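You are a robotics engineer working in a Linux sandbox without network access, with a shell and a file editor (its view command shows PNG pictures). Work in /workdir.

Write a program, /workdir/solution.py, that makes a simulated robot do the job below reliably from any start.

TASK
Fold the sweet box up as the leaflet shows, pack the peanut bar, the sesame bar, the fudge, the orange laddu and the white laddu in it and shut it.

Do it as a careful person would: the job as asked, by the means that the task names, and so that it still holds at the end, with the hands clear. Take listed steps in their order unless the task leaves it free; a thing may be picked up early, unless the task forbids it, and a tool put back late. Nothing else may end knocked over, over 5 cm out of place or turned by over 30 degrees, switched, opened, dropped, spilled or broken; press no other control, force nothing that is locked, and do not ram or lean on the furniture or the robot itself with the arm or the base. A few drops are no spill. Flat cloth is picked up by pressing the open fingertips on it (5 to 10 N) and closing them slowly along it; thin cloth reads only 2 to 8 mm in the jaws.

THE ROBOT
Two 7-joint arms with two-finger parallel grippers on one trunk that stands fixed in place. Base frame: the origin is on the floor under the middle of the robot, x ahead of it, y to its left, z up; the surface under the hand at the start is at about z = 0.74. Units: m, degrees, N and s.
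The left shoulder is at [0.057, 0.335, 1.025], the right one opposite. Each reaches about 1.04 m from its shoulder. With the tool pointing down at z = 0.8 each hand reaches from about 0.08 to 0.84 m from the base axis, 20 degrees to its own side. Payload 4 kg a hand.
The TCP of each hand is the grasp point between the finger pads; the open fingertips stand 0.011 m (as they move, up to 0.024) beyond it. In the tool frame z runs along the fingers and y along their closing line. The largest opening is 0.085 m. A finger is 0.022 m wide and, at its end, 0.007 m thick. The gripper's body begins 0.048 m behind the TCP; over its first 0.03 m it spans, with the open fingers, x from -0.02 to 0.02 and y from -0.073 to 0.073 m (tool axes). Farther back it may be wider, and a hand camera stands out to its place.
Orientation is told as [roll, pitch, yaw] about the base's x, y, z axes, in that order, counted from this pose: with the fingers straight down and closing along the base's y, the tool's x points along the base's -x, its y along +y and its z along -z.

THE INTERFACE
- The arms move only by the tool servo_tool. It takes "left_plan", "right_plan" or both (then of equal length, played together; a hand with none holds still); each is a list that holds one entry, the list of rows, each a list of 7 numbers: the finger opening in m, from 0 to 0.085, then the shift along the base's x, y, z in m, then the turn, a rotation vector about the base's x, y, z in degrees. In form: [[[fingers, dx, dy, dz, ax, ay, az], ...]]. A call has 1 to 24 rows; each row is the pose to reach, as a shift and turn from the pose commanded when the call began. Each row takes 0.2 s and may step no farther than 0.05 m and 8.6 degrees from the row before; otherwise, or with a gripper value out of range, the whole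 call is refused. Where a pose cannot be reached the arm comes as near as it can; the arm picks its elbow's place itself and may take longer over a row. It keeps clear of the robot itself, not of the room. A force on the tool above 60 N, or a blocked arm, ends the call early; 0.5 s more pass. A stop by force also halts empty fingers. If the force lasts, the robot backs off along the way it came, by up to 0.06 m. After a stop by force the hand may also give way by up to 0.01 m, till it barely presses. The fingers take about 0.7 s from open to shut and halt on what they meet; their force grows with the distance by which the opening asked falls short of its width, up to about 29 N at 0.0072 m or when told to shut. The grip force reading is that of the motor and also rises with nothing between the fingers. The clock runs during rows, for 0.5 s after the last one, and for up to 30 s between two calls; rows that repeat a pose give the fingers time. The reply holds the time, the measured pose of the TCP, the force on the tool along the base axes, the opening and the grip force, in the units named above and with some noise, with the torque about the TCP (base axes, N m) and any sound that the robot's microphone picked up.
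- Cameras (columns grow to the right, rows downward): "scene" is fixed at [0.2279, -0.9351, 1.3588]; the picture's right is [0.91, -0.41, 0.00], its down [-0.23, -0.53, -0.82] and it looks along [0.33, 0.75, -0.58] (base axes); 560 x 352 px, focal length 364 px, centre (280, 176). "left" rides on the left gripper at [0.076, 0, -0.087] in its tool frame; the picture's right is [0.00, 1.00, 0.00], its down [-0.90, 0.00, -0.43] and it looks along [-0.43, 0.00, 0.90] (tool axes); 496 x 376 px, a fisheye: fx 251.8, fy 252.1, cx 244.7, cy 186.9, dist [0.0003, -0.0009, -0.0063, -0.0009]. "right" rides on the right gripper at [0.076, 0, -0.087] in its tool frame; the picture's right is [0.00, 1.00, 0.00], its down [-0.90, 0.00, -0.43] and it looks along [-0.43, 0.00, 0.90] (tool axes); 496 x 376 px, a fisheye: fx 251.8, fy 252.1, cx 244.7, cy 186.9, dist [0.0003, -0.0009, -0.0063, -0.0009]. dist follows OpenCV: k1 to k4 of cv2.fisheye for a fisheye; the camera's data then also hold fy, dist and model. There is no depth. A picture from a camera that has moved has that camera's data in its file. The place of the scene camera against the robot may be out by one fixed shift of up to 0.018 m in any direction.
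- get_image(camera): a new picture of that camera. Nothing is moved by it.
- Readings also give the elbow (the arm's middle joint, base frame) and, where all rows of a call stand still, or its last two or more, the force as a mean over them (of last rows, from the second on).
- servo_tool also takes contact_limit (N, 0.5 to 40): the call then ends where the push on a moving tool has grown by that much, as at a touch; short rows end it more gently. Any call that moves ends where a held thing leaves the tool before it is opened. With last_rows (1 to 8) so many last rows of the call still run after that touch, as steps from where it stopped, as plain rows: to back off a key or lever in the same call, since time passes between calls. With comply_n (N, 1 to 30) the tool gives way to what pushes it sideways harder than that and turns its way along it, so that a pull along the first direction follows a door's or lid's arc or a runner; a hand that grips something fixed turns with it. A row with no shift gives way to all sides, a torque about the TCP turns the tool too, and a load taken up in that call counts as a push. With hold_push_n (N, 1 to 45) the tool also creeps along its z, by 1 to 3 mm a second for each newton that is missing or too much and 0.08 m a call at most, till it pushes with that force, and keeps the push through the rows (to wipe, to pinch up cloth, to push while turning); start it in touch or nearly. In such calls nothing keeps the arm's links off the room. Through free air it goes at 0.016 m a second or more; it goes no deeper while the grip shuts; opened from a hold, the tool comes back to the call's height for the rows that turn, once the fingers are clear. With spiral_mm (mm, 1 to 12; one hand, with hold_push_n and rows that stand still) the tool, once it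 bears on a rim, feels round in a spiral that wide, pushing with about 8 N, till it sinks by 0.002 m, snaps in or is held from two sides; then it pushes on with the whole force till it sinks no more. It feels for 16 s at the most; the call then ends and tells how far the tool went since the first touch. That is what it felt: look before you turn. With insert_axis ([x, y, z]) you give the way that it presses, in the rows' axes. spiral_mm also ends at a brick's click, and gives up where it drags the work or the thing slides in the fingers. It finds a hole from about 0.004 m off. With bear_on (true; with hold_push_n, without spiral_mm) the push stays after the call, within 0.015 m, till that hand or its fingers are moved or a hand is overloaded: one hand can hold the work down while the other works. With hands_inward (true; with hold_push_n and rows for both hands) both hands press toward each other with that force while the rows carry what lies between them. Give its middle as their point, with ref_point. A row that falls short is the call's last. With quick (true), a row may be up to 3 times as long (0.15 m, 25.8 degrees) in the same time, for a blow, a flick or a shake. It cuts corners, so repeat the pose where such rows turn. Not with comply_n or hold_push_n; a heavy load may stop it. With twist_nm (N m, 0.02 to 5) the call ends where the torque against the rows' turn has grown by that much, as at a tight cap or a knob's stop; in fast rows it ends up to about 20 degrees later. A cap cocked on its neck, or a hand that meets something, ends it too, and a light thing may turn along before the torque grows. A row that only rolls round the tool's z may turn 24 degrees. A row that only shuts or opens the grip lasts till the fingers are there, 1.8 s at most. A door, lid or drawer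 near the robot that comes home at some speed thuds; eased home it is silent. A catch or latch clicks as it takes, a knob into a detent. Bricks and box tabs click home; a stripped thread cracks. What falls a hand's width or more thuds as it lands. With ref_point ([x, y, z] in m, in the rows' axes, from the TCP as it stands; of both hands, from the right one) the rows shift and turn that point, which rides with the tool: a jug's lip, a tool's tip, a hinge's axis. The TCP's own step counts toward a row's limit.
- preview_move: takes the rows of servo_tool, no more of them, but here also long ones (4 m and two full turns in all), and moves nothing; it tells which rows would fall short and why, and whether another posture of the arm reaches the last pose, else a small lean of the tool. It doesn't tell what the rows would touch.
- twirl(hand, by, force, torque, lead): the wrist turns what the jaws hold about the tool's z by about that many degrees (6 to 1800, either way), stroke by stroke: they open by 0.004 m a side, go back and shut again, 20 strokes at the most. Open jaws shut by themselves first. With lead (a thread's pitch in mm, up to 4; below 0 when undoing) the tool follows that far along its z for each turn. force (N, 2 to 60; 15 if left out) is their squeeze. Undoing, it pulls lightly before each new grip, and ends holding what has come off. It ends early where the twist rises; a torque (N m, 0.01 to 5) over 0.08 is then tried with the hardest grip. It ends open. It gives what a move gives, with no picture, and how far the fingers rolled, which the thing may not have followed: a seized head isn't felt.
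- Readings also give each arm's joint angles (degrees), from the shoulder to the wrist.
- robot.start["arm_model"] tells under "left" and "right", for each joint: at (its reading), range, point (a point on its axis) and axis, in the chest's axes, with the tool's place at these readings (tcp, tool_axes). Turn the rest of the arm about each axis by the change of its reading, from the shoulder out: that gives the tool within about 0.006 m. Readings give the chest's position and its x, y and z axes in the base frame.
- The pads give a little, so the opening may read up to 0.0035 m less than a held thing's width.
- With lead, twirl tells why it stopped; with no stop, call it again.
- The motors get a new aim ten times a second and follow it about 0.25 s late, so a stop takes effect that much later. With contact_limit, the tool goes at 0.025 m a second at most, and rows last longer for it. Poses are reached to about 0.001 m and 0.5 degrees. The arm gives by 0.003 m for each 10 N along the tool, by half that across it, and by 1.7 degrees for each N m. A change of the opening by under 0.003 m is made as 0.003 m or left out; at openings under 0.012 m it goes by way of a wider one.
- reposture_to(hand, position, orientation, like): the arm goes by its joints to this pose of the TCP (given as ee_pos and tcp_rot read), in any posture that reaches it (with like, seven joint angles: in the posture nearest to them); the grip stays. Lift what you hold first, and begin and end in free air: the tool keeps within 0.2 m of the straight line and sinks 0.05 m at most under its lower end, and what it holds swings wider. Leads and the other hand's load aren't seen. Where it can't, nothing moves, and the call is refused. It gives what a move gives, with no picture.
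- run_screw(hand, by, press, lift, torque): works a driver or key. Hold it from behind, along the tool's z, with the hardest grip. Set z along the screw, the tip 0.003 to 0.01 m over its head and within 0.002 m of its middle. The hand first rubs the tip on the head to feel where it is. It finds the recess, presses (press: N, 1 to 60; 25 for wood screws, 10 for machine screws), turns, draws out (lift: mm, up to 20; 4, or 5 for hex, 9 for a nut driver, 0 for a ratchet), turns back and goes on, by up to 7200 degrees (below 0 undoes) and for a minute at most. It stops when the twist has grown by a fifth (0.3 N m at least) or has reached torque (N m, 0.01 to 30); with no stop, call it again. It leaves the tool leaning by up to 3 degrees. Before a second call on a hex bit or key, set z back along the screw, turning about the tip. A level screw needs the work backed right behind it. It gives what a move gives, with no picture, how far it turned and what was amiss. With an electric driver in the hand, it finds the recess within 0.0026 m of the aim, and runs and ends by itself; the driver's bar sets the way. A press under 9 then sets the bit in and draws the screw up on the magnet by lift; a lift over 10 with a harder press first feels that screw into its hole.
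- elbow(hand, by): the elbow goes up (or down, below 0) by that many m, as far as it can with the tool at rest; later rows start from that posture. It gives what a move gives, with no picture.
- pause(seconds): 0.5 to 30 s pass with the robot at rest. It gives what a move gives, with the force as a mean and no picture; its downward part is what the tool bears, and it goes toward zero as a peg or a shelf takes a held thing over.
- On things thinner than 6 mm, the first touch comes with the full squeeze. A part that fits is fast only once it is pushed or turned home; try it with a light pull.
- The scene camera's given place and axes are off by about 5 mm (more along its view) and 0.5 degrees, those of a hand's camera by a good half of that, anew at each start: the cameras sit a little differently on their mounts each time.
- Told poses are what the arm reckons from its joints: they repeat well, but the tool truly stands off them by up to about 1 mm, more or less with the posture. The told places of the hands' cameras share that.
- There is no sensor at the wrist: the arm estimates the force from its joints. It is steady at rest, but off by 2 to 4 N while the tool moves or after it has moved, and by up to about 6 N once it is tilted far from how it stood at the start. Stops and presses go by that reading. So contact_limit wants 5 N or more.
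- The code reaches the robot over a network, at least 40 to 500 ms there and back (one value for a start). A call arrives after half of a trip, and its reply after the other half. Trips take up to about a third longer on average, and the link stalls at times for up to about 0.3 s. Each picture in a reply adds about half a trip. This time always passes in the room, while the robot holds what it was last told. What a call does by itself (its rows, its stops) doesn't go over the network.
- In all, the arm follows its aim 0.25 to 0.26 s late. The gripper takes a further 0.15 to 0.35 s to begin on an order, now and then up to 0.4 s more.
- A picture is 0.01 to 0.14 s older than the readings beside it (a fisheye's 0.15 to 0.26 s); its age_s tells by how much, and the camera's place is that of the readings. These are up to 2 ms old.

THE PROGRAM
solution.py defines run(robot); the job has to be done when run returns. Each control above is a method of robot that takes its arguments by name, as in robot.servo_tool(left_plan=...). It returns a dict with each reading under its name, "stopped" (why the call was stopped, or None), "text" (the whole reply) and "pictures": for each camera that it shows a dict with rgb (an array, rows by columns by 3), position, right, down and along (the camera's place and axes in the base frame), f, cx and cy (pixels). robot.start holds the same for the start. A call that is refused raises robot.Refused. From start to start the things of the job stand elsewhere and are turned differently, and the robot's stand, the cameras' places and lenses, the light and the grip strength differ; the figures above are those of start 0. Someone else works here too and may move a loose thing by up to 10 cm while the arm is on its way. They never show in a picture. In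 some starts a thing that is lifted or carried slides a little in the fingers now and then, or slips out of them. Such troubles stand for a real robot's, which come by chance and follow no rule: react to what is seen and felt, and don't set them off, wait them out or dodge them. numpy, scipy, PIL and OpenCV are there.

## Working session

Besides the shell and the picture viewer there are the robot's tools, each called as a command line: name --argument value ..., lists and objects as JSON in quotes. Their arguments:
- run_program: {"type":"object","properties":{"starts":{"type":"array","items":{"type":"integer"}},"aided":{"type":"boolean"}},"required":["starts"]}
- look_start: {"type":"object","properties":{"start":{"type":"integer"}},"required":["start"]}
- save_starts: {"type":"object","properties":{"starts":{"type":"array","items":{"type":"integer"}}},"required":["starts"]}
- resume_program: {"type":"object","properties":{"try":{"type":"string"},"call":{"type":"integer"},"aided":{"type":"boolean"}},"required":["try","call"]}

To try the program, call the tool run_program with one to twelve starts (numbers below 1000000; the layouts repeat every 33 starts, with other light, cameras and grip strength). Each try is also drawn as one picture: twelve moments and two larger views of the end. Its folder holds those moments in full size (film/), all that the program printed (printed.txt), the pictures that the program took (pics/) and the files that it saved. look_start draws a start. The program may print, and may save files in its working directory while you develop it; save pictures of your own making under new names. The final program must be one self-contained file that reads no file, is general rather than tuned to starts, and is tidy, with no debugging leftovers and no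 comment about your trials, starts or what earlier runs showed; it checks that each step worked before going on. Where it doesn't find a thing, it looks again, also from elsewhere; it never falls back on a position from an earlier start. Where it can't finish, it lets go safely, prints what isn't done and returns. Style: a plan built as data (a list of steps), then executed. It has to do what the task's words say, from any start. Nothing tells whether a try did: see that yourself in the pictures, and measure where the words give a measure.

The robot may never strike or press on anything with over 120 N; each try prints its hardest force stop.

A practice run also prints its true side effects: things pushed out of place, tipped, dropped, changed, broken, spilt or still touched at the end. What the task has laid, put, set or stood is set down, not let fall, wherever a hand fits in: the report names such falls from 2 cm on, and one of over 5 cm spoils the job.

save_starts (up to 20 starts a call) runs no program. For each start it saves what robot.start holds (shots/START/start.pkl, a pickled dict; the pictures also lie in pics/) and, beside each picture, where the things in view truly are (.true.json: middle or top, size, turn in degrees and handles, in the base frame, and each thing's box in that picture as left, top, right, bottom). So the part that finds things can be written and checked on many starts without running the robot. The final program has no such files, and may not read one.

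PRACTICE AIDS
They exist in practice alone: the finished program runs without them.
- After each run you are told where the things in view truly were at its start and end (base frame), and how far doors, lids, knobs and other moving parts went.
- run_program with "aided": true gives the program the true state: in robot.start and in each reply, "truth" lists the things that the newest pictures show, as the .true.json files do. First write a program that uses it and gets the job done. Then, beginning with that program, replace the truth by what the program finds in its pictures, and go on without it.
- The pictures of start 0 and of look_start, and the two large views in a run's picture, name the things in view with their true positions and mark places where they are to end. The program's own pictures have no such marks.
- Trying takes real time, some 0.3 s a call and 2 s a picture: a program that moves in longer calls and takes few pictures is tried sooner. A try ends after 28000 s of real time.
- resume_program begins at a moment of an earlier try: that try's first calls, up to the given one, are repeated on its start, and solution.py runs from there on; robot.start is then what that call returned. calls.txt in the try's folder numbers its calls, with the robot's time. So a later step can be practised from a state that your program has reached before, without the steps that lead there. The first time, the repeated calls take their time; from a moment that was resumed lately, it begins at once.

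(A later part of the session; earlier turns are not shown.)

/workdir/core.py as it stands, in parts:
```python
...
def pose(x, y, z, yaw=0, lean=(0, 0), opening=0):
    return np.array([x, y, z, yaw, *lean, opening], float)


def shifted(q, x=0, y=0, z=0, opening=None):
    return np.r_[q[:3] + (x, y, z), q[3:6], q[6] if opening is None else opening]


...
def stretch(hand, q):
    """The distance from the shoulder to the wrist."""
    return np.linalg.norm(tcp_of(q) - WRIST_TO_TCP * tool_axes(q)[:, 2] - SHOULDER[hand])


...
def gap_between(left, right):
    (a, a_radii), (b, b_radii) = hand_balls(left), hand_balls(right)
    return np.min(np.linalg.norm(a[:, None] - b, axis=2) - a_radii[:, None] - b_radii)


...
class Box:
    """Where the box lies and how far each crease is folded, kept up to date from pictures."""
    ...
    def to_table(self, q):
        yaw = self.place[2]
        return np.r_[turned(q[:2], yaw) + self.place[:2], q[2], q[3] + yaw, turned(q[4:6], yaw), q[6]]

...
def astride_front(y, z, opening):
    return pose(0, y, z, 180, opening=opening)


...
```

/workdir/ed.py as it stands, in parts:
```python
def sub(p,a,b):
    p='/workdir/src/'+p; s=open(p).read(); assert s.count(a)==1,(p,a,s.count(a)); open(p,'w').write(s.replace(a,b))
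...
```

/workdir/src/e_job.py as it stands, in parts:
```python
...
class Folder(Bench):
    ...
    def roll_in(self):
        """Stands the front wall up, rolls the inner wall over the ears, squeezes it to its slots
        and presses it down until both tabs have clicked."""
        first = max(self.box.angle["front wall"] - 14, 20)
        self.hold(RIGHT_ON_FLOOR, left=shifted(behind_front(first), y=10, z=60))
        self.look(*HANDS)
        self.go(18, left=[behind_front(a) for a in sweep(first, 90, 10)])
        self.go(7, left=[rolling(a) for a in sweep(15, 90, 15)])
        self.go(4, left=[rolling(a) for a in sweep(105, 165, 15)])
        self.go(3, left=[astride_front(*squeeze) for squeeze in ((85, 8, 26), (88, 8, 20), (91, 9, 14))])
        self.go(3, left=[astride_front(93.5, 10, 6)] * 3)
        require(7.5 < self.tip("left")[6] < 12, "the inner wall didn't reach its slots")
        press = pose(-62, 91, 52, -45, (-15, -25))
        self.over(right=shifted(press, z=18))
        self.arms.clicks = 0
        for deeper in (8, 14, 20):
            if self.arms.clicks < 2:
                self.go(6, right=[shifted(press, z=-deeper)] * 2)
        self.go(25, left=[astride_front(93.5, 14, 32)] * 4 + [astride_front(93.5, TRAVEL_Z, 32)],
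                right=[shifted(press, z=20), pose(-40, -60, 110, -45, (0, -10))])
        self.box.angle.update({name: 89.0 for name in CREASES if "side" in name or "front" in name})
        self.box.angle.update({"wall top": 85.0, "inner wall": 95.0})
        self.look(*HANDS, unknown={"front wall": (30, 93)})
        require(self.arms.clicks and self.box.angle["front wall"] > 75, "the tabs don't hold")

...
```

```bash
cd /workdir && cat src/f_pack.py src/dev.py; cat mk.py; cat dry.py; cat ed.py
```

```text
class Job(Folder):
    """The steps that survey the table, lay the work out and pack the sweets."""

    def __init__(self, robot):
        super().__init__(robot)
        self.sweets = {}
        self.packed = []
        self.bare = None

    def calibrate(self):
        """Finds the blank, and takes both cameras' errors from views of it from all round."""
        self.arms.get_ready()
        pictures = {hand: [self.picture(hand)] for hand in HANDS}

        def views():
            self.gain = {hand: colour_gain(hand, pictures[hand]) for hand in HANDS}
            return [View(hand, picture, self.gain[hand], self.errors[hand])
                    for hand in HANDS for picture in pictures[hand]]

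        self.box.search(views())
        spots = {}
        for hand, y in (("left", 130), ("right", -220)):
            away = self.box.to_table(pose(0, y, 0))[:2] - SHOULDER[hand][:2]
            spots[hand] = SHOULDER[hand][:2] + away * min(1, 650 / np.linalg.norm(away))
        spots["right"][1] = min(spots["right"][1], spots["left"][1] - 300)
        for yaw, z in ((0, 90), (90, 210), (180, 80)):
            self.travel(z, left=pose(*spots["left"], z, yaw, opening=OPEN),
                        right=pose(*spots["right"], z, -yaw, opening=OPEN))
            for hand in HANDS:
                pictures[hand].append(self.picture(hand))
        seen = views()
        self.box.search(seen)
        self.box.fit(seen, (25, 12), {})
        _, share = self.box.fit(seen, (10, 6, 3, 2), {}, self.errors)
        require(share > 0.6, "the blank isn't to be seen")

    def find_sweets(self):
        """Looks the table over until all sweets that aren't packed are found. Returns the views."""
        wanted = [name for name in SWEETS if name not in self.packed]
        views, found = [], []
        for x, y in ((540, 190), (730, 190), (540, 20), (560, 350), (780, 320), (700, 0), (450, 150)):
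            self.travel(left=eye_over(x, y, 340, 180))
            views.append(self.view("left"))
            found += [seen for name in wanted for seen in sightings(views[-1], name, (x + 60, y), 270)
                      if seen[2][0] > self.table_edge and not self.is_packed_sweet(seen[2])]
            self.sweets = sort_out(found)
            if len(views) > 1 and len(self.sweets) == len(wanted):
                return views
        raise Trouble("not found: " + ", ".join(name for name in wanted if name not in self.sweets))

    def is_packed_sweet(self, place):
        spot = tuple(self.box.local(place[:2]))
        return any(cv2.pointPolygonTest(np.float32(footprint(name, np.array(SWEETS[name].slot))), spot, True) > -8
                   for name in self.packed)

    def survey(self):
        """Finds the table's near edge, the sweets and the bare wood between them."""
        self.travel(left=eye_over(540, 190, 340, 180), right=eye_over(420, -300, 340, -180))
        views = [self.view(hand) for hand in HANDS]

        def seen(layer):
            return np.max([sample(layer(view) * view.clear, view.project(grid(MAP_XS, MAP_YS, 0)))
                           for view in views], axis=0) > 0.5

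        wood = seen(lambda view: view.wood)
        other = seen(lambda view: 1 - view.card) & ~wood
        balance = (other.astype(int) - wood)[MAP_XS < 620][:, MAP_YS < 350].sum(axis=1)
        self.table_edge = MAP_XS[np.argmax(np.cumsum(balance))]
        views += self.find_sweets()
        self.bare = cv2.medianBlur(seen(lambda view: view.wood).astype(np.uint8), 5)
        x = min(self.table_edge + 108, 585)
        rightmost = SHOULDER["left"][1] - 60 - np.sqrt(712 ** 2 - (x - SHOULDER["left"][0]) ** 2)
        places = [np.array([x, y, 0]) for y in sweep(-200, rightmost, 10)]
        self.work_place = min(places, key=lambda place: len(self.in_the_way(place)))

    def way_to(self, goal):
        """The blank's places as it slides to the goal, turning about its middle."""
        middle = np.array([0, -80])
        start, end = (np.r_[placed(middle, place), place[2]] for place in (self.box.place, goal))
        count = int(np.max(np.abs(end - start) / (18, 18, 4))) + 2
        return [np.r_[placed(-middle, place), place[2]] for place in np.linspace(start, end, count)]

    def distance_to_work(self, goal):
        """A map of the distance to where the blank will slide and be folded."""
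        free = np.ones(self.bare.shape, np.uint8)
        blank = [panel.outline for panel in PANELS.values()]
        finger = rectangle(22, 22) + (EDGES["front wall"].offset, 218)
        for outlines, place, margin in [(blank, place, 1) for place in self.way_to(goal)[1:]] + [(blank + [finger], goal, 10)]:
            for outline in outlines:
                corners = np.int32(np.round((placed(outline, place) - (MAP_XS[0], MAP_YS[0]))[:, ::-1] / 4))
                cv2.fillPoly(free, [corners], 0)
                cv2.polylines(free, [corners], True, 0, margin)
        return 4 * cv2.distanceTransform(free, cv2.DIST_L2, 5)

    def in_the_way(self, goal):
        distance = self.distance_to_work(goal)
        return [name for name, place in self.sweets.items() if np.min(sample(
            distance, (top_points(name, place)[None, :, 1::-1] - (MAP_YS[0], MAP_XS[0])) / 4, 99)) < 1]

    def free_spots(self, name, allowed):
        """Spots of bare table for a sweet, the nearest first."""
        radius = np.linalg.norm(footprint(name, np.zeros(3)), axis=1).max()
        spots = grid(MAP_XS, MAP_YS, 0)[..., :2]
        room = np.minimum(4 * cv2.distanceTransform(self.bare, cv2.DIST_L2, 5), allowed)
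        for other, place in self.sweets.items():
            if other != name:
                room = np.minimum(room, np.linalg.norm(spots - place[:2], axis=2) - SWEETS[other].length / 2)
        room[np.linalg.norm(spots - SHOULDER["left"][:2], axis=2) > 690] = 0
        cost = np.linalg.norm(spots - self.sweets[name][:2], axis=2) + 8 * np.maximum(radius + 30 - room, 0)
        usable = room > radius + 8
        require(usable.any(), f"there is no room for the {name}")
        return spots[usable][np.argsort(cost[usable])]

    def set_aside(self, name, allowed):
        self.find_again(name)
        spot = self.free_spots(name, allowed)[0]
        radial = np.degrees(np.arctan2(*(spot - SHOULDER["left"][:2])[::-1]))
        grasp = self.choose_grasp(name, [np.r_[spot, radial + turn] for turn in (0, 45, 90, 135)], 0)
        require(grasp, f"the fingers don't get at the {name}")
        self.carry(name, grasp, 42)

    def make_room(self):
        for _ in SWEETS:
            for name in self.in_the_way(self.work_place)[:1]:
                self.set_aside(name, self.distance_to_work(self.work_place))

    def lay_straight(self):
        """Slides the blank to the work place under both hands' fingertips, which slip a little."""
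        for attempt in range(6):
            presses = {"left": pose(0, 60, 9, 112, (-12, 30)), "right": pose(0, -230, 3, -225)}
            for q in presses.values():
                q[0] = np.clip(self.table_edge + 45 - self.box.to_table(q)[0], 0, 70)
            self.over(**{hand: at_height(q, TRAVEL_Z) for hand, q in presses.items()})
            views = [self.view(hand) for hand in HANDS]
            if attempt:
                self.box.search(views)
            require(self.fits(views, {}), "the blank isn't where it was")
            if np.all(np.abs(self.box.place - self.work_place) < (13, 12, 4.5)):
                return
            self.go(**{hand: [shifted(q, z=8)] for hand, q in presses.items()})
            self.go(6, **{hand: [shifted(q, z=-6)] for hand, q in presses.items()})
            paths, overturn = {}, (0, 0, 0.15 * (self.work_place - self.box.place)[2])
            for hand, q in presses.items():
                path = [Box(place).to_table(shifted(q, z=-6)) for place in self.way_to(self.work_place + overturn)]
                way = (path[-1] - path[0])[:2]
                slip = way * (0.08 + 4 / max(np.linalg.norm(way), 4))
                paths[hand] = [shifted(q, *(slip * k / (len(path) - 1))) for k, q in enumerate(path)]
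            self.move(**paths)
            self.box.place = self.work_place.copy()
        raise Trouble("the blank doesn't slide into place")

    def draw_near(self):
        """Takes the tray by its front wall and draws it toward the sweets, where both hands reach the lid."""
        self.over(left=astride_front(93.3, 75, 35))
        self.look(*HANDS)
        tops = np.concatenate([top_points(name, place) for name, place in self.sweets.items()])
        ahead = tops[np.abs(tops[:, 0] - self.work_place[0]) < 115, 1]
        self.go(25, left=[astride_front(93.3, 25, 35)] + [astride_front(93.3, 25, 7)] * 4)
        require(7.5 < self.tip("left")[6] < 12, "the front wall isn't between the fingers")
        self.box.place = np.array([self.work_place[0], np.min(ahead - 140, initial=-100), 0])
        self.go(15, left=[astride_front(93.3, 25, 7)])
        self.go(25, left=[astride_front(93.3, 25, 35)] * 3 + [astride_front(93.3, TRAVEL_Z, 35)] * 2)
        self.look(*HANDS)

    def find_again(self, name):
        """Looks at a sweet from close above, following it if it has been moved."""
        for _ in range(4):
            last = self.sweets[name]
            away = last[:2] - SHOULDER["left"][:2]
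            yaw = 180 + np.degrees(np.arctan2(away[1], away[0]))
            eyes = [eye_over(*(last[:2] + short * heading(yaw)), 200, yaw, tilt)
                    for short, tilt in ((-25, 10), (0, 25), (20, 35), (50, 45), (120, 45))]
            self.travel(left=next((q for q in eyes if reaches("left", q)), eyes[-1]))
            others = [(1.0, other, place) for other, place in self.sweets.items() if other != name]
            found = [seen for seen in sightings(self.view("left"), name, last, 130) if not self.is_packed_sweet(seen[2])]
            place = sort_out(others + found).get(name)
            if place is None:
                self.find_sweets()
                continue
            self.sweets[name] = place
            if np.linalg.norm((place - last)[:2]) < 25:
                return
        raise Trouble(f"the {name} isn't to be seen")

    def choose_grasp(self, name, goals, floor):
        """The best poses in which the left hand takes a sweet and sets it down at one of the goals."""
        sweet, place = SWEETS[name], self.sweets[name]
        obstacles = np.concatenate(
            [self.box.folded(RIM_PANEL, np.c_[RIM_POINT, np.full(len(RIM_POINT), CARD)])]
            + [top_points(other, at) for other, at in self.sweets.items() if other != name])
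        toward = SHOULDER["left"][:2] - place[:2]
        low = 10 if sweet.shape == "ball" else 6
        options = []
        for turn, tilt, sway, spare in itertools.product(
                range(0, 360, SYMMETRY[sweet.shape]), sweep(-45, 45, 15), (0, 10), (20, 10)):
            yaw, z = (place[2] + 90 + turn + 15) % 360 - 15, low + FINGER_HALF_WIDTH * abs(sin(tilt))
            across = heading(yaw + 90) * np.sign(toward @ heading(yaw + 90))
            pick = pose(*place[:2], z + sway / 4, yaw, tilt * heading(yaw) + sway * across, sweet.width + spare)
            if not (wrist_turns("left", pick) and reaches("left", pick, shifted(pick, z=70))):
                continue
            room = min(room_around(pick, obstacles), 12)
            for goal, flip in itertools.product(goals, (90, 270)):
                end = (goal[2] + flip + 15) % 360 - 15
                put = pose(*goal[:2], pick[2] + floor, end, tilt * heading(end), sweet.width + 7)
                if room > 3 and wrist_turns("left", put) and reaches("left", put, shifted(put, z=70)):
                    cost = (abs(tilt) + 5 * sway - spare - 6 * room
                            + 0.08 * (abs(yaw - self.arms.aim["left"][3]) + abs(end - yaw)))
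                    options.append((cost, Grasp(pick, put, goal)))
        options.sort(key=lambda option: option[0])
        return next((grasp for _, grasp in options if room_around(grasp.put, obstacles) > 3), None)

    def carry(self, name, grasp, lift):
        """Picks a sweet up, carries it low and sets it down."""
        pick, put, goal = grasp
        width = SWEETS[name].width
        grip = width - 4
        self.travel(left=shifted(pick, z=36))
        require(not self.arms.move({"left": [pick]}, 12, contact_limit=8), f"the fingers came down on the {name}")
        self.move(left=[shifted(pick, opening=grip)] * 3)
        require(self.arms.grip_force("left") > 1.5, f"the {name} isn't between the fingers")
        path = [shifted(q, z=z, opening=grip) for q, z in ((pick, lift), (put, lift), (put, 36))]
        require(not self.arms.move({"left": path}, 35, carrying=True), f"the {name} slipped out")
        self.arms.move({"left": [shifted(put, z=0.5, opening=grip)]}, 12, carrying=True, contact_limit=8)
        down = shifted(self.arms.aim["left"], opening=put[6])
        self.move(25, left=[down] * 3 + [at_height(down, TRAVEL_Z)])
        self.sweets[name] = goal

    def pack(self, name):
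        """Lays a sweet in its place in the box; one that lies awkwardly is first set down nearer."""
        self.over(left=eye_over(10, 40, 200, 160, 15))
        self.look(*HANDS)
        x, y, yaw = SWEETS[name].slot
        goals = [np.r_[placed(np.array([x, y]), self.box.place), yaw + self.box.place[2]]]
        self.find_again(name)
        grasp = self.choose_grasp(name, goals, CARD)
        if not grasp:
            self.set_aside(name, self.distance_to_work(self.box.place) + 60)
            self.find_again(name)
            grasp = self.choose_grasp(name, goals, CARD)
        require(grasp, f"the fingers don't get at the {name}")
        self.carry(name, grasp, 64)
        self.packed.append(name)
        del self.sweets[name]


Step = namedtuple("Step", "what action arguments", defaults=[()])
PLAN = [
    Step("find the blank", Job.calibrate),
    Step("find the sweets", Job.survey),
    Step("clear the work place", Job.make_room),
    Step("lay the blank straight", Job.lay_straight),
    Step("fold the near side up", Job.raise_panel, ("near side", 160, 78)),
    Step("fold the far side up", Job.raise_panel, ("far side", 160, 78)),
    Step("turn the near front ear in", Job.turn_ear, ("near front ear", RIGHT_ON_FLOOR, 180, (0, 10), 135, 50)),
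    Step("turn the far front ear in", Job.turn_ear, ("far front ear", RIGHT_ON_FLOOR, 180, (-9, 12), 135, 50)),
    Step("fold the front wall up", Job.raise_front),
    Step("roll the inner wall in", Job.roll_in),
    Step("turn the near back ear in", Job.turn_ear, ("near back ear", LEFT_ON_FLOOR, -180, (0, -10), 180, 82)),
    Step("turn the far back ear in", Job.turn_ear, ("far back ear", LEFT_ON_FLOOR, -180, (0, -10), 180, 82)),
    Step("draw the tray nearer", Job.draw_near),
    Step("crease the near wing", Job.raise_panel, ("near wing", 172, 85)),
    Step("crease the far wing", Job.raise_panel, ("far wing", 172, 85)),
    Step("crease the flap", Job.raise_panel, ("flap", 108, 38)),
    Step("fold the back wall up", Job.raise_back),
    *(Step("pack the " + name, Job.pack, (name,)) for name in SWEETS),
    Step("shut the lid", Job.shut_lid),
]
ATTEMPTS = 4


def carry_out(job, step):
    """Tries a step until its checks pass, letting go and looking anew in between."""
    for attempt in range(ATTEMPTS):
        try:
            if attempt and job.gain:
                job.find_box()
            step.action(job, *step.arguments)
            return True
        except (Trouble, job.robot.Refused) as trouble:
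            print(f"{step.what}: {trouble}")
            job.let_go()
    return False


def run(robot):
    job = Job(robot)
    for number, step in enumerate(PLAN):
        if not carry_out(job, step):
            print("Not done: " + "; ".join(rest.what for rest in PLAN[number:]))
            return
    print("The box is folded, packed and shut.")


# ======================= development harness (not part of the final file)
import pickle,base64,zlib,sys,time,traceback
TN={'front wall':'front wall','wall top':'wall top','inner wall':'inner wall','back wall':'back wall','lid':'lid','flap':'lid flap'}
for e_,t_ in (('near','right'),('far','left')): TN.update({e_+' side':t_+' side',e_+' front ear':t_+' front ear',e_+' back ear':t_+' back ear',e_+' wing':t_+' lid wing'})
def ab(n): return {'far wing':'fwi','near wing':'nwi'}.get(n) or ''.join(w[0] for w in n.split())
def trueplace(T):
    K={'front wall':(0,96.6),'back wall':(0,-96.6),'left side':(91.5,0),'right side':(-91.5,0)}; A=[];B=[]
    for t in T:
        if t['name']=='sweet box': A.append((0,0)); B.append(t['centre'][:2])
        elif t['name'][10:] in K: A.append(K[t['name'][10:]]); B.append(t['pivot'][:2])
    if len(A)<2: return None
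    a=np.array(A)@[1,1j]; b=np.array(B)@[1,1j]*1000; r=np.sum((b-b.mean())*np.conj(a-a.mean())); r/=abs(r); o=b.mean()-r*a.mean()
    return np.array([o.real,o.imag,np.degrees(np.angle(r))])
class Spy:
    def __init__(s,robot): s.r=robot; s.start=robot.start; s.Refused=robot.Refused; s.n=0; s.A={}; np.set_printoptions(suppress=True); s.log=open('log.txt','w'); s.pics=[]; s.last=robot.start; s.job=None
    def p(s,*a): print(*a,file=s.log,flush=True)
    def servo_tool(s,**k):
        r=s.last=s.r.servo_tool(**k); s.n+=1; j=s.job; j.arms.reading=r
        f=sys._getframe(1)
        while f.f_code.co_name in ('move','go','travel','over'): f=f.f_back
        o=f"  {s.n} {f.f_code.co_name}:{f.f_lineno-f.f_code.co_firstlineno} t{r['t']:.0f}"
        for h in HANDS:
            if h+'_plan' in k: q=j.tip(h); o+=f" {h[0].upper()}{q[0]:.0f},{q[1]:.0f},{q[2]:.0f}"+(f" w{q[6]:.1f} g{j.arms.grip_force(h):.0f}" if j.arms.grip_force(h)>1 and q[6]>.3 else '')
            F=j.felt(h)
            if np.abs(F).max()>2.5: o+=f" f{h[0]}("+' '.join(f'{x:.0f}' for x in F)+')'
            J=np.array(r[h+'_joint angles']); lim=np.abs(J-(0,0,0,73.5,0,0,0))>np.array([175,126,175,71.5,175,117,175])-4
            if h+'_plan' in k and lim.any(): s.p(f'!J {s.n}',h,J.round())
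        A={t['name'][10:]:t['now'] for t in r.get('truth') or [] if 'now' in t}
        for n in CREASES:
            if abs(A.get(TN[n],s.A.get(n,0))-s.A.get(n,0))>2.5: s.A[n]=A[TN[n]]; o+=f" *{ab(n)}{s.A[n]:.0f}"
        s.p(o)
        for l in r['text'].split('\n'):
            if not l.startswith(('t:','left_','right_','chest','stops so')) and 'joints allow' not in l: s.p(f'!! {s.n}',l[:170])
        return r
    def reposture_to(s,**k):
        r=s.last=s.r.reposture_to(**k); s.n+=1; s.p('!! reposture',r[k['hand']+'_joint angles'],r['stopped']); return r
    def get_image(s,camera):
        r=s.last=s.r.get_image(camera=camera); s.n+=1; j=s.job
        s.pics.append(dict(n=s.n,hand=camera,pic=r['pictures'][camera],truth=r.get('truth'),place=j.box.place.copy(),angle=dict(j.box.angle),step=s.step)); return r
def run(robot):
    spy=Spy(robot); job=spy.job=Job(spy); first=0; states={}
    HOLDS=[None,LEFT_ON_FLOOR,RIGHT_ON_FLOOR,LEFT_ON_LID]
    if STATE:
        S=pickle.loads(zlib.decompress(base64.b64decode(STATE))); spy.n=S.pop('n'); w=S.pop('what'); first=[p.what for p in PLAN].index(w)
        job.box.place=S.pop('place'); job.box.angle=S.pop('angle'); job.arms.aim=S.pop('aim'); job.arms.clicks=S.pop('clicks'); job.holding=HOLDS[S.pop('hold')]; job.__dict__.update(S)
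    fit=Box.fit
    def logfit(b,views,reach,doubt,errors=None):
        r=fit(b,views,reach,doubt,errors)
        if reach[-1]<=3:
            T=spy.last.get('truth') or []; tp=trueplace(T); A={t['name'][10:]:t['now'] for t in T if 'now' in t}
            o=f" V{spy.n} {r[0]} {r[1]:.2f} at {b.place.round(1)}"+(f" err {(b.place-tp).round(1)}" if tp is not None else '')
            for n in CREASES:
                a=b.angle[n]; t=A.get(TN[n])
                if abs(a-shown.get(n,0))>2.5 or (t is not None and abs(a-t)>4): o+=f" {ab(n)}={a:.0f}"+(f"/{t:.0f}" if t is not None else ''); shown[n]=a
            spy.p(re.sub(' +',' ',o))
            if errors: spy.p(' V cal',*[e.round(1).tolist() for e in errors.values()])
        return r
    rows0=Arms.rows
    def rows(a,paths,step):
        R=rows0(a,paths,step)
        if sys._getframe(1).f_code.co_name=='move':
            g=min(gap_between(**{**a.aim,**r}) for r in R)
            if g<8: spy.p(f'!G {spy.n+1} gap {g:.0f}')
        return R
    Arms.rows=rows
    shown={}; Box.fit=logfit
    so=sort_out
    def logsort(found):
        P=so(found); T={t['name']:t for t in spy.last.get('truth') or []}; o=f' S{spy.n}'
        for sc,n,p in found:
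            if P.get(n) is p and sc<1: o+=f" {n.split()[0]} {sc:.2f} "+(f"e{(p[:2]-np.array(T[n]['centre'][:2])*1000).round().tolist()}" if n in T else str(p.round().tolist()))
        spy.p(o.replace('.0,',',').replace('.0]',']')); return P
    globals()['sort_out']=logsort
    globals()['print']=lambda *a,**k:(__builtins__['print'] if isinstance(__builtins__,dict) else __builtins__.print)(*(a if k else ('XX',spy.n)+a),**(k or dict(file=spy.log,flush=True)))
    lg=job.let_go
    def let_go(): spy.get_image('scene'); return lg() if ATTEMPTS>1 else None
    job.let_go=let_go
    try:
        for i,step in list(enumerate(PLAN))[first:]:
            S={k:v for k,v in job.__dict__.items() if k not in ('robot','arms','box','holding','let_go')}
            S.update(n=spy.n,what=step.what,place=job.box.place,angle=job.box.angle,aim=job.arms.aim,clicks=job.arms.clicks,hold=[h is job.holding for h in HOLDS].index(True))
            states[i]=pickle.dumps(S); spy.step=i
            spy.p(f"== {i} {step.what} (call {spy.n}, t {job.arms.reading['t']:.0f})"+(f" edge {job.table_edge} work {job.work_place}" if i==2 else ''))
            if i==STOP: HOOK(job,spy); break
            if not carry_out(job,step): spy.p('XX FAILED'); break
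        else: spy.p(f"== DONE t {job.arms.reading['t']:.0f}")
    except Exception: spy.p('XX',traceback.format_exc()[-900:])
    finally:
        pickle.dump(states,open('states.pkl','wb')); pickle.dump(dict(pics=spy.pics,gain=job.gain,errors=job.errors),open('out.pkl','wb'))
def HOOK(job,spy): pass
def TR(job,spy,tag=''):
    T=spy.last.get('truth') or []; tp=trueplace(T); A={t['name'][10:]:t['now'] for t in T if 'now' in t}
    spy.p(' T',tag,(tp-job.box.place).round(1) if tp is not None else '',*[f"{ab(n)}={A[TN[n]]:.0f}" for n in CREASES if abs(A.get(TN[n],0))>0.9]); return {n:A[TN[n]] for n in CREASES if TN[n] in A},tp
#!/usr/bin/env python3
# mk.py final | mk.py [stop=N] [att=N] [res=RUN:STEP] [hook=file]
import sys,glob,pickle,base64,zlib,py_compile
s=''.join(open(f).read() for f in sorted(glob.glob('/workdir/src/?_*.py')))
open('/workdir/core.py','w').write(s)
if sys.argv[1:]!=['final']:
    o=dict(a.split('=') for a in sys.argv[1:]); st=''
    if 'res' in o:
        r,i=o['res'].split(':'); d=glob.glob(f'/workdir/runs/{r}')[0]; b=pickle.load(open(d+'/states.pkl','rb'))[int(i)]
        st=base64.b64encode(zlib.compress(b)).decode(); print('resume',d.split('/')[-1],'call',pickle.loads(b)['n'])
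    s+=open('/workdir/src/dev.py').read()+f"STOP={o.get('stop',99)}\nSTATE={st!r}\n"+(f"ATTEMPTS={o['att']}\n" if 'att' in o else '')+(open(o['hook']).read() if 'hook' in o else '')
open('/workdir/solution.py','w').write(s); py_compile.compile('/workdir/solution.py',doraise=True)
import core,sys,pickle,numpy as np
from core import *
core.require=lambda *a:None
class R: start=pickle.load(open('shots/0/start.pkl','rb')); Refused=KeyError
W={}
def move(a,paths,step=42,carrying=False,**o):
    f=sys._getframe(1)
    while f.f_code.co_name in ('move','go','travel','over'): f=f.f_back
    k=(cur,f"{f.f_code.co_name}:{f.f_lineno-f.f_code.co_firstlineno}"); rows=a.rows(paths,step); T[0]+=len(rows)*.2+.9
    w=W.setdefault(k,dict(gap=99,Lmin=999,Lmax=0,Rmin=999,Rmax=0,Lturn=0,Rturn=0))
    for r in rows:
        w['gap']=min(w['gap'],gap_between(**{**a.aim,**r}))
        for h,q in r.items():
            H=h[0].upper(); s=stretch(h,q); w[H+'min']=min(w[H+'min'],s); w[H+'max']=max(w[H+'max'],s); w[H+'turn']|=not wrist_turns(h,q)
    a.aim.update(rows[-1])
Arms.move=move
for x,y,ahead in ((482,-200,40),(482,-260,-10),(585,-200,40),(595,-215,-10)):
    j=Job(R); T=[0]; j.arms.measured=lambda h,o=None:j.arms.aim[h]; j.arms.force=lambda h:np.array([0,0,23.])
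    def look(*h,unknown=None):
        for n in unknown or ():
            if n in EDGES and j.box.angle[n]==0: j.box.angle[n]=38 if 'front' in n else 15
            if 'ear' in n and j.box.angle[n]==0: j.box.angle[n]=-38
    j.look=look; j.box.place=np.array([x,y,0.]); j.work_place=j.box.place.copy(); j.table_edge=x-108; j.sweets={'fudge':np.array([x,ahead+22,0.])}; j.arms.clicks=2
    j.arms.aim={'left':j.box.to_table(pose(0,60,90,112,(-12,30))),'right':j.box.to_table(pose(0,-230,90,-225))}
    for i,s in list(enumerate(PLAN))[4:]:
        cur=i
        if 'pack' not in s.what and 'check' not in s.what: s.action(j,*s.arguments)
print('time',T)
for k,w in W.items():
    bad={a:round(b) for a,b in w.items() if (a=='gap' and b<12) or ('min' in a and b<262) or ('max' in a and b>720) or ('turn' in a and b)}
    if bad: print(k,bad)
def sub(p,a,b):
    p='/workdir/src/'+p; s=open(p).read(); assert s.count(a)==1,(p,a,s.count(a)); open(p,'w').write(s.replace(a,b))
def between(p,a,b,new):
    p='/workdir/src/'+p; s=open(p).read(); i=s.index(a); j=s.index(b,i) if b else len(s); open(p,'w').write(s[:i]+new+s[j:])
A,B,C,D,E,F='a_arms.py b_box.py c_sweets.py d_paths.py e_job.py f_pack.py'.split()
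```

```bash
cd /workdir && cat src/b_box.py src/c_sweets.py
```

```text
# ------------------------------------------------------------- the cameras

WOOD = np.array([128.0, 88.0, 70.0], np.float32)
# A camera's errors: shift (3), turn (3), zoom in percent, and how far bright edges spread in pixels.
CAMERA_DOUBT = np.array([3.0, 3.0, 4.0, 0.4, 0.4, 0.4, 0.6, 0.5])


def sample(image, pixels, outside=0):
    pixels = np.asarray(pixels, np.float32)
    return cv2.remap(image, pixels[..., 0], pixels[..., 1], cv2.INTER_LINEAR, borderValue=outside)


def disc(radius):
    return cv2.getStructuringElement(cv2.MORPH_ELLIPSE, (2 * radius + 1,) * 2)


def grid(xs, ys, z):
    return np.stack(np.broadcast_arrays(xs[:, None], ys[None, :], float(z)), -1)


class View:
    """A picture of a hand's fisheye camera, its colours balanced on the table's wood."""

    def __init__(self, hand, picture, gain, errors):
        self.hand = hand
        self.picture = picture
        self.correct(errors)
        self.rgb = picture["rgb"].astype(np.float32) * gain
        red, green, blue = cv2.split(cv2.GaussianBlur(self.rgb, (0, 0), 0.7))
        self.yellowness = green - blue
        self.card = ((green - blue > 0.33 * green + 8) & (green < 1.1 * red)).astype(np.float32)
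        self.wood = ((red > 1.17 * green) & (red < 1.9 * green) & (blue > 0.62 * green)
                     & (red > 50) & (green < 165)).astype(np.float32)
        black = ((red < 1.3 * blue + 4) & (red < 75)).astype(np.uint8)
        black = cv2.dilate(cv2.morphologyEx(black, cv2.MORPH_OPEN, disc(3)), disc(4))
        self.clear = 1 - black.astype(np.float32)

    def correct(self, errors):
        picture = self.picture
        axes = np.array([picture["right"], picture["down"], picture["along"]])
        self.at = 1000 * np.array(picture["position"]) - TABLE_ORIGIN + errors[:3] @ axes
        self.axes = rotation(errors[3:6]) @ axes
        self.focal = np.array([picture["f"], picture["fy"]]) * (1 + errors[6] / 100)
        self.centre = np.array([picture["cx"], picture["cy"]])
        self.spread = errors[7]

    def distortion(self, angle):
        return np.polyval([*self.picture["dist"][::-1], 1], angle ** 2)

    def project(self, points):
        seen = (points - self.at) @ self.axes.T
        aside = np.hypot(seen[..., 0], seen[..., 1]) + 1e-9
        angle = np.minimum(np.arctan2(aside, seen[..., 2]), 1.5)
        return seen[..., :2] * (angle * self.distortion(angle) / aside)[..., None] * self.focal + self.centre

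    def rays(self, pixels):
        flat = (pixels - self.centre) / self.focal
        radius = np.linalg.norm(flat, axis=1) + 1e-9
        angle = radius
        for _ in range(4):
            angle = radius / self.distortion(np.minimum(angle, 1.5))
        return np.c_[flat * (np.sin(angle) / radius)[:, None], np.cos(angle)] @ self.axes


def colour_gain(hand, pictures):
    """The factors that give the table the same colour in every camera and light."""
    colours = []
    for picture in pictures:
        view = View(hand, picture, np.ones(3, np.float32), np.zeros(8))
        pixels = view.project(grid(sweep(530, 760, 6), sweep(-650, 380, 6), 0))
        colours.append(sample(view.rgb, pixels)[np.linalg.norm(pixels - view.centre, axis=-1) < 220])
    colours = np.concatenate(colours)
    red, green, blue = colours.T
    wood = (red > 1.15 * green) & (red > 60) & (blue > 0.55 * green)
    require(wood.sum() > 100, "the table isn't in view")
    return WOOD / np.median(colours[wood], axis=0)


# ----------------------------------------------------------------- the box

CARD = 3.0
SIDE_X, EAR_Y, WALL_Y = 91.5, 93.3, 96.6
WALL_HEIGHT, LID_LENGTH, FLAP_LENGTH = 51.0, 183.0, 42.0

# A panel of the flat blank hangs on its parent by a crease through `hinge`, and lies toward `out`.
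Panel = namedtuple("Panel", "parent hinge out outline")


def mirrored(outline, sx=-1, sy=1):
    return [(sx * x, sy * y) for x, y in outline]


def symmetric(half):
    return half + mirrored(half)[::-1]


def make_panels():
    side = [(91.5, -93.3), (142.7, -93.3), (142.7, 93.3), (91.5, 93.3)]
    ear = [(94.5, 93.3), (140.5, 93.3), (140.5, 133), (130, 152.5), (94.5, 152.5)]
    wing = [(86.8, -155), (96, -158), (106, -166), (117, -181), (128, -201), (128, -307), (86.8, -323)]
    inner = [(89, 154.3), (86.5, 202.5), (67, 202.5), (64, 205.5), (35, 205.5), (32, 202.5)]
    panels = {
        "floor": (None, (0, 0), (1, 0), symmetric([(91.5, -96.6), (91.5, 96.6)])),
        "front wall": ("floor", (0, 96.6), (0, 1), symmetric([(92.5, 96.6), (92.5, 147.6)])),
        "wall top": ("front wall", (0, 147.6), (0, 1), symmetric([(89, 147.6), (89, 154.3)])),
        "inner wall": ("wall top", (0, 154.3), (0, 1), symmetric(inner)),
        "back wall": ("floor", (0, -96.6), (0, -1), symmetric([(90.5, -96.6), (90.5, -147.5)])),
        "lid": ("back wall", (0, -147.5), (0, -1), symmetric([(86.8, -147.5), (86.8, -330.5)])),
        "flap": ("lid", (0, -330.5), (0, -1), symmetric([(81, -330.5), (69, -372.5)])),
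    }
    for end, sx in (("near", -1), ("far", 1)):
        panels[end + " side"] = ("floor", (sx * 91.5, 0), (sx, 0), mirrored(side, sx))
        panels[end + " front ear"] = (end + " side", (0, 93.3), (0, 1), mirrored(ear, sx))
        panels[end + " back ear"] = (end + " side", (0, -93.3), (0, -1), mirrored(ear, sx, -1))
        panels[end + " wing"] = ("lid", (sx * 86.8, 0), (sx, 0), mirrored(wing, sx))
    return {name: Panel(parent, *(np.array(part, float) for part in parts))
            for name, (parent, *parts) in panels.items()}


PANELS = make_panels()
NAMES = list(PANELS)
CREASES = NAMES[1:]
NOTHING, CUT_EDGE = -1, -2
MAP_CORNER, MAP_SCALE = np.array([-150.0, -380.0]), 3


def make_panel_map():
    """A raster of the flat blank that holds each panel's number."""
    raster = np.full((300 * MAP_SCALE, 592 * MAP_SCALE), NOTHING, np.int16)
    for number, panel in enumerate(PANELS.values()):
        corners = (panel.outline - MAP_CORNER)[:, ::-1] * MAP_SCALE
        cv2.fillPoly(raster, [corners.astype(np.int32)], number)
    return raster


def make_rim():
    """Points along the panels' outlines: panel number, place and outward normal."""
    rim = []
    for number, panel in enumerate(PANELS.values()):
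        sense = np.sign(cv2.contourArea(panel.outline.astype(np.float32), True))
        for a, b in zip(panel.outline, np.roll(panel.outline, -1, 0)):
            length = np.linalg.norm(b - a)
            along = (b - a) / length
            if length > 9:
                rim += [(number, *(a + s * along), *turned(along, -90 * sense)) for s in sweep(4, length - 4, 6)]
    rim = np.array(rim)
    return rim[:, 0].astype(int), rim[:, 1:3], rim[:, 3:5]


PANEL_MAP = make_panel_map()
RIM_PANEL, RIM_POINT, RIM_NORMAL = make_rim()


def family(name):
    """A panel and all that hangs on it."""
    return [name] + [n for child in NAMES if PANELS[child].parent == name for n in family(child)]


class Box:
    """Where the box lies and how far each crease is folded, kept up to date from pictures."""

    def __init__(self, place=(0, 0, 0)):
        self.place = np.array(place, float)
        self.angle = dict.fromkeys(CREASES, 0.0)

    def to_table(self, q):
        yaw = self.place[2]
        return np.r_[turned(q[:2], yaw) + self.place[:2], q[2], q[3] + yaw, turned(q[4:6], yaw), q[6]]

    def from_table(self, q):
        yaw = self.place[2]
        return np.r_[self.local(q[:2]), q[2], q[3] - yaw, turned(q[4:6], -yaw), q[6]]

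    def local(self, points):
        return turned(points - self.place[:2], -self.place[2])

    def frames(self):
        """For each panel, the turn and shift that take the flat blank to the table frame."""
        turns, shifts = [rotation((0, 0, self.place[2]))], [np.r_[self.place[:2], 0]]
        for name in CREASES:
            parent, hinge, out, _ = PANELS[name]
            number = NAMES.index(parent)
            fold = rotation(np.array([out[1], -out[0], 0]) * self.angle[name])
            pivot = np.array([*hinge, CARD / 2])
            turns.append(turns[number] @ fold)
            shifts.append(turns[number] @ (pivot - fold @ pivot) + shifts[number])
        return np.array(turns), np.array(shifts)

    def folded(self, numbers, points):
        turns, shifts = self.frames()
        return np.einsum("nij,nj->ni", turns[numbers], points) + shifts[numbers]

    def corners(self, name):
        outline = PANELS[name].outline
        return self.folded([NAMES.index(name)] * len(outline), np.c_[outline, np.full(len(outline), CARD)])

    def cast(self, view, rays, names=NAMES):
        """What each ray meets first (a panel's number, CUT_EDGE or NOTHING), and how far off."""
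        met, depth = np.full(len(rays), NOTHING), np.full(len(rays), np.inf)
        turns, shifts = self.frames()
        for number in map(NAMES.index, names):
            eye, ways = (view.at - shifts[number]) @ turns[number], rays @ turns[number]
            near = CARD if eye[2] > CARD / 2 else 0
            for level, what in ((near, number), (CARD - near, CUT_EDGE)):
                far = (level - eye[2]) / (ways[:, 2] + 1e-12)
                cell = (eye[:2] + far[:, None] * ways[:, :2] - MAP_CORNER) * MAP_SCALE
                cell = np.clip(cell, 0, np.array(PANEL_MAP.shape) - 1).astype(int)
                hit = (PANEL_MAP[cell[:, 0], cell[:, 1]] == number) & (far > 0) & (far < depth)
                met[hit], depth[hit] = what, far[hit]
        return met, depth

    def search(self, views):
        """Finds the box roughly, anywhere on the table, by its footprint."""
        cell = 6
        xs, ys = np.arange(0, 1250, cell), np.arange(-950, 750, cell)
        votes, count = 0, 0
        for view in views:
            pixels = view.project(grid(xs, ys, CARD))
            clear = sample(view.clear, pixels)
            votes, count = votes + clear * (2 * sample(view.card, pixels) - 1), count + clear
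        evidence = (votes / np.maximum(count, 1)).astype(np.float32)
        half, found = 390 // cell, []
        for yaw in range(-180, 180, 3):
            self.place = np.array([0.0, 0.0, yaw])
            shape = np.zeros((2 * half + 1,) * 2, np.float32)
            for name in NAMES:
                cv2.fillPoly(shape, [np.int32(np.round(self.corners(name)[:, 1::-1] / cell + half))], 1)
            scores = cv2.matchTemplate(evidence + 0.4 * np.abs(evidence), shape, cv2.TM_CCORR)
            _, score, _, (column, row) = cv2.minMaxLoc(scores)
            found.append((score, xs[row + half], ys[column + half], yaw))
        self.place = np.array(max(found)[1:], float)

    def scan(self, views, name, low, high):
        """Sets one crease to the angle at which the box looks most like the pictures."""
        moving, angles = family(name), sweep(low, high, 3)
        swept = []
        for self.angle[name] in angles[::3]:
            swept += [self.corners(n) for n in moving]
        scores = np.zeros(len(angles))
        for view in views:
            area = np.zeros(view.clear.shape, np.uint8)
            cv2.fillConvexPoly(area, cv2.convexHull(np.int32(view.project(np.concatenate(swept)))), 1)
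            rows, columns = np.nonzero(cv2.dilate(area, disc(6)) * view.clear)
            every = len(rows) // 6000 + 1
            rows, columns = rows[::every], columns[::every]
            rays, votes = view.rays(np.c_[columns, rows]), 2 * view.card[rows, columns] - 1
            rest, rest_depth = self.cast(view, rays, [n for n in NAMES if n not in moving])
            for k, self.angle[name] in enumerate(angles):
                met, depth = self.cast(view, rays, moving)
                scores[k] += every * votes[np.where(depth < rest_depth, met, rest) >= 0].sum()
        self.angle[name] = angles[np.argmax(scores)]

    def match_edges(self, view, reach):
        """Pairs the rim points in sight with yellow edges at most `reach` off; also counts the former."""
        turns, shifts = self.frames()
        above = np.einsum("ni,ni->n", view.at - shifts, turns[:, :, 2]) > CARD / 2
        flat = np.c_[RIM_POINT, CARD * above[RIM_PANEL]]
        points = self.folded(RIM_PANEL, flat)
        pixels = view.project(points)
        along, outward = (view.project(self.folded(RIM_PANEL, flat + np.c_[way, np.zeros(len(way))])) - pixels
                          for way in (turned(RIM_NORMAL, 90), RIM_NORMAL))
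        normals = turned(along, 90) / (np.linalg.norm(along, axis=1, keepdims=True) + 1e-9)
        normals *= np.sign(np.sum(normals * outward, axis=1, keepdims=True))
        keep = sample(view.clear, pixels[None])[0] > 0.99
        for offset in (-3, 1.5, 3.5):
            met, _ = self.cast(view, view.rays(pixels + offset * normals))
            keep &= met == RIM_PANEL if offset < 0 else met < 0
        keep[0] |= not keep.any()
        numbers, flat, pixels, normals = RIM_PANEL[keep], flat[keep], pixels[keep], normals[keep]
        scale = view.focal[0] / np.linalg.norm(points[keep] - view.at, axis=1)
        limit = np.clip(reach * scale, 2, 60)[:, None]
        offsets = np.arange(-int(limit.max()) - 4, int(limit.max()) + 5)
        lines = pixels[:, None] + offsets[None, :, None] * normals[:, None]
        profile, card = sample(view.yellowness, lines), sample(view.card, lines)
        inner, outer = np.roll(profile, 3, 1), np.roll(profile, -3, 1)
        drop = np.roll(profile, 1, 1) - np.roll(profile, -1, 1)
        before, after = np.roll(drop, 1, 1), np.roll(drop, -1, 1)
        edge = ((drop >= before) & (drop > after) & (drop > 0.2 * inner) & (outer < 0.55 * inner)
                & (np.roll(card, 3, 1) > 0.5) & (sample(view.clear, lines) > 0.99) & (np.abs(offsets) <= limit))
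        best = np.arange(len(edge)), np.argmin(np.where(edge, np.abs(offsets), 999), axis=1)
        fine = (after - before)[best] / (2 * np.maximum((2 * drop - before - after)[best], 1e-6))
        seen = pixels + (offsets[best[1]] + fine)[:, None] * normals
        return [part[edge[best]] for part in (numbers, flat, seen, normals, scale)], len(numbers)

    def fit(self, views, reaches_mm, doubt, errors=None):
        """Fits the place, the creases in `doubt` and, if given, the cameras' errors to the edges seen.

        Returns how many rim points lie on an edge, and their share of those in sight.
        """
        hands = list(errors or ())
        prior = np.r_[self.place, [self.angle[name] for name in doubt], np.zeros(8 * len(hands))]
        spread = np.r_[30, 30, 10, list(doubt.values()), np.tile(CAMERA_DOUBT, len(hands))]

        def misses(x):
            values = prior + x * spread
            self.place = values[:3]
            self.angle.update(zip(doubt, values[3:]))
            if errors:
                errors.update(zip(hands, values[3 + len(doubt):].reshape(-1, 8)))
                for view in views:
                    view.correct(errors[view.hand])
            turns, shifts = self.frames()
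            parts = []
            for view, (numbers, flat, seen, normals, scale) in zip(views, matches):
                pixels = view.project(np.einsum("nij,nj->ni", turns[numbers], flat) + shifts[numbers])
                parts.append((np.sum((pixels - seen) * normals, axis=1) + view.spread) / np.hypot(0.4, 0.4 * scale))
            return np.concatenate(parts)

        def costs(x, slack):
            miss = misses(x) / slack
            return np.r_[np.sign(miss) * np.sqrt(np.log1p(miss ** 2)), 2 * x]

        x = np.zeros(len(prior))
        for reach in reaches_mm:
            matches, counts = zip(*(self.match_edges(view, reach) for view in views))
            x = least_squares(costs, x, args=(max(1, reach / 2),), max_nfev=6, ftol=1e-3).x
            good = np.sum(np.abs(misses(x)) < 2.5)
        return good, good / sum(counts)


# -------------------------------------------------------------- the sweets

# A sweet's place is (x, y, yaw); its width lies along the yaw. `slot` is its place in the box.
Sweet = namedtuple("Sweet", "shape width length height colour slot")
SWEETS = {
    "peanut bar": Sweet("bar", 40, 90, 20, (215, 145, 85), (27, -33, 0)),
    "sesame bar": Sweet("bar", 40, 90, 20, (235, 215, 170), (-27, -33, 0)),
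    "fudge": Sweet("square", 44, 44, 22, (145, 190, 90), (0, 48, 0)),
    "orange laddu": Sweet("ball", 41, 41, 33, (240, 160, 55), (-53, 42, 90)),
    "white laddu": Sweet("ball", 41, 41, 33, (230, 222, 205), (53, 42, 90)),
}
SYMMETRY = {"bar": 180, "square": 90, "ball": 15}
LABEL, STRIPE, CUP, YELLOW = (225, 220, 215), (200, 75, 70), (60, 30, 25), (215, 180, 50)
SWEET_LEVEL = 20.0
LEAST_LIKENESS = 0.76

Grasp = namedtuple("Grasp", "pick put goal")


def rectangle(width, length):
    return np.array([(1, 1), (-1, 1), (-1, -1), (1, -1)]) * (width / 2, length / 2)


def circle(radius):
    return radius * heading(np.arange(0, 360, 15)).T


def placed(outline, place):
    return turned(outline, place[2]) + place[:2]


def footprint(name, place):
    sweet = SWEETS[name]
    outline = circle(sweet.width / 2) if sweet.shape == "ball" else rectangle(sweet.width, sweet.length)
    return placed(outline, place)


def top_points(name, place):
    """Points all over the sweet's top."""
    rim = footprint(name, place)
    rim = np.concatenate([np.linspace(a, b, int(np.linalg.norm(b - a) / 5) + 1, endpoint=False)
                          for a, b in zip(rim, np.roll(rim, -1, 0))])
    points = np.concatenate([place[:2] + (rim - place[:2]) * share for share in (1, 0.75, 0.5, 0.25)])
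    return np.c_[points, np.full(len(points), SWEETS[name].height)]


def layers(sweet):
    """The sweet as a stack of flat shapes: height, outline and colour."""
    colour = np.array(sweet.colour, float)
    if sweet.shape == "ball":
        cup = [(z, circle(15 + z / 3), CUP) for z in sweep(0, 16, 2)]
        return cup + [(18 + 15 * sin(a), circle(19 * cos(a)), colour * (0.75 + 0.25 * sin(a)))
                      for a in sweep(0, 80, 10)]
    parts = [(rectangle(sweet.width, sweet.length), colour)]
    if sweet.shape == "bar":
        parts.append((rectangle(sweet.width, 38), np.array(LABEL)))
    stack = [(z, outline, 0.75 * tint) for z in sweep(0, sweet.height, 2) for outline, tint in parts]
    if sweet.shape == "bar":
        parts += [(rectangle(sweet.width, 4) + (0, y), STRIPE) for y in (-17, 17)]
    return stack + [(sweet.height, outline, tint) for outline, tint in parts]


def likeness(top_view, cell, sweet, yaw, eye, ground):
    """How well each spot of a view from above matches the sweet as it looks from `eye`."""
    half = int((np.hypot(sweet.width, sweet.length) / 2 + 16) / cell)
    paint = np.full((2 * half + 1, 2 * half + 1, 4), (*ground, 0), np.uint8)
    for z, outline, colour in layers(sweet):
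        seen = eye[:2] + (turned(outline, yaw) - eye[:2]) * (eye[2] - SWEET_LEVEL) / (eye[2] - z)
        corners = np.int32(16 * (seen[:, ::-1] / cell + half))
        cv2.fillConvexPoly(paint, corners, (*map(float, colour), 1), shift=4)
    mask = cv2.dilate(paint[..., 3], disc(round(7 / cell))).astype(np.float32)
    mask /= mask.sum()
    pattern = paint[..., :3].astype(np.float32)
    pattern = cv2.GaussianBlur(pattern, (0, 0), 1.2 / cell)
    pattern -= np.einsum("ij,ijk->k", mask, pattern)
    power = np.einsum("ij,ijk->", mask, pattern ** 2)
    shared = sum(cv2.filter2D(top_view[..., k], -1, pattern[..., k] * mask) for k in range(3))
    variance = cv2.filter2D((top_view ** 2).sum(2), -1, mask) - (cv2.filter2D(top_view, -1, mask) ** 2).sum(2)
    return shared / np.sqrt(power * np.maximum(variance, 0.35 * power))


def best_matches(view, sweet, centre, radius, cell, yaws, eye, ground, count=1):
    """The places within `radius` of `centre` that look most like the sweet, with their likeness."""
    steps = np.arange(-radius - 66, radius + 66 + cell, cell)
    xs, ys = centre[0] + steps, centre[1] + steps
    top_view = sample(view.rgb, view.project(grid(xs, ys, SWEET_LEVEL)))
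    scores = np.array([likeness(top_view, cell, sweet, yaw, eye, ground) for yaw in yaws])
    inside = np.abs(steps) <= radius
    best, matches = scores.max(0) * np.outer(inside, inside), []
    for _ in range(count):
        row, column = np.unravel_index(np.argmax(best), best.shape)
        matches.append((best[row, column], np.array([xs[row], ys[column], yaws[np.argmax(scores[:, row, column])]])))
        best[np.hypot(xs[:, None] - xs[row], ys - ys[column]) < 30] = 0
    return matches


def sightings(view, name, centre, radius, ground=WOOD):
    """Likely places of one sweet in one picture, as (likeness, name, place)."""
    sweet = SWEETS[name]
    ball = sweet.shape == "ball"
    yaws = [0] if ball else np.arange(0, SYMMETRY[sweet.shape], 12)
    found = []
    for rough, place in best_matches(view, sweet, centre, radius, 3, yaws, np.array([0, 0, 1e4]), ground, 3):
        if rough > 0.45:
            yaws = [0] if ball else place[2] + sweep(-12, 12, 2)
            eye = view.at - (*place[:2], 0)
            score, place = best_matches(view, sweet, place, 14, 1, yaws, eye, ground)[0]
            found.append((score, name, place))
    return found


def sort_out(found):
    """Gives each sweet its likeliest place that no likelier sweet has taken."""
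    places = {}
    for score, name, place in sorted(found, key=lambda sighting: -sighting[0]):
        free = all(np.linalg.norm((place - other)[:2]) > 36 for other in places.values())
        if score > LEAST_LIKENESS and name not in places and free:
            places[name] = place
    return places
```

```bash
cd /workdir && ./mk.py && cat > tmp/g.py <<'E'
import sys; sys.path.insert(0,'.')
from core import *
L=astride_front(93.5,10,6); L2=astride_front(93.5,14,32)
res=[]
for x in (-55,-62,-70,-78):
  for yaw in (-90,-60,-45,-30,-10,0,10,20):
    for lx in (0,-10,-20,-30,-40):
      for ly in (0,-10,-20,-30,-40):
        q=pose(x,91,46,yaw,(lx,ly))
        g=min(gap_between(L,q),gap_between(L,shifted(q,z=40)),gap_between(L2,shifted(q,z=20)))
        s=[stretch('right',Box(np.array([bx,by,0.])).to_table(q)) for bx,by in ((482,-200),(482,-260),(590,-200))]
        res.append((g,x,yaw,lx,ly,np.round(s)))
res=[r for r in res if r[0]>10]
res.sort(key=lambda r:np.hypot(r[3],r[4]))
for r in res[:25]: print(np.round(r[0]),r[1:])
E
python3 tmp/g.py
```

```text
10.0 (-78, -30, -10, 0, array([372., 340., 461.]))
10.0 (-78, -10, -10, 0, array([372., 340., 461.]))
10.0 (-78, 0, -10, 0, array([372., 340., 461.]))
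10.0 (-78, 10, -10, 0, array([372., 340., 461.]))
10.0 (-78, 20, -10, 0, array([372., 340., 461.]))
14.0 (-78, -10, -10, -10, array([340., 316., 435.]))
14.0 (-78, 0, -10, -10, array([340., 316., 435.]))
14.0 (-78, 10, -10, -10, array([340., 316., 435.]))
14.0 (-78, 20, -10, -10, array([340., 316., 435.]))
13.0 (-62, -30, -20, 0, array([339., 303., 424.]))
13.0 (-62, -10, -20, 0, array([339., 303., 424.]))
13.0 (-62, 0, -20, 0, array([339., 303., 424.]))
13.0 (-62, 10, -20, 0, array([339., 303., 424.]))
13.0 (-62, 20, -20, 0, array([339., 303., 424.]))
13.0 (-70, -45, -20, 0, array([333., 297., 417.]))
21.0 (-70, -30, -20, 0, array([333., 297., 417.]))
21.0 (-70, -10, -20, 0, array([333., 297., 417.]))
21.0 (-70, 0, -20, 0, array([333., 297., 417.]))
21.0 (-70, 10, -20, 0, array([333., 297., 417.]))
21.0 (-70, 20, -20, 0, array([333., 297., 417.]))
11.0 (-78, -60, -20, 0, array([327., 290., 411.]))
21.0 (-78, -45, -20, 0, array([327., 290., 411.]))
29.0 (-78, -30, -20, 0, array([327., 290., 411.]))
29.0 (-78, -10, -20, 0, array([327., 290., 411.]))
29.0 (-78, 0, -20, 0, array([327., 290., 411.]))
```

```bash
cd /workdir && python3 - <<'E'
from ed import *
sub(E,"press = pose(-62, 91, 52, -45, (-15, -25))","press = pose(-66, 92, 56, -25, (-20, -5))")
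E
./mk.py && python3 dry.py; ./mk.py att=1 res=040_start19:8
```

```text
time [309.8]
(4, 'fold_up:10') {'Rmin': 261}
(4, 'fold_up:16') {'gap': 8}
(4, 'fold_up:25') {'gap': 8}
(5, 'fold_up:16') {'gap': 8}
(5, 'fold_up:25') {'gap': 8}
(6, 'turn_ear:7') {'gap': 10}
(7, 'hold:4') {'Lmax': 733}
(7, 'turn_ear:6') {'Lmax': 730}
(9, 'roll_in:18') {'gap': -2}
(22, 'shut_lid:8') {'Rmax': 722}
(22, 'shut_lid:28') {'gap': -4}
(22, 'shut_lid:30') {'gap': 2}
resume 040_start19 call 91
```

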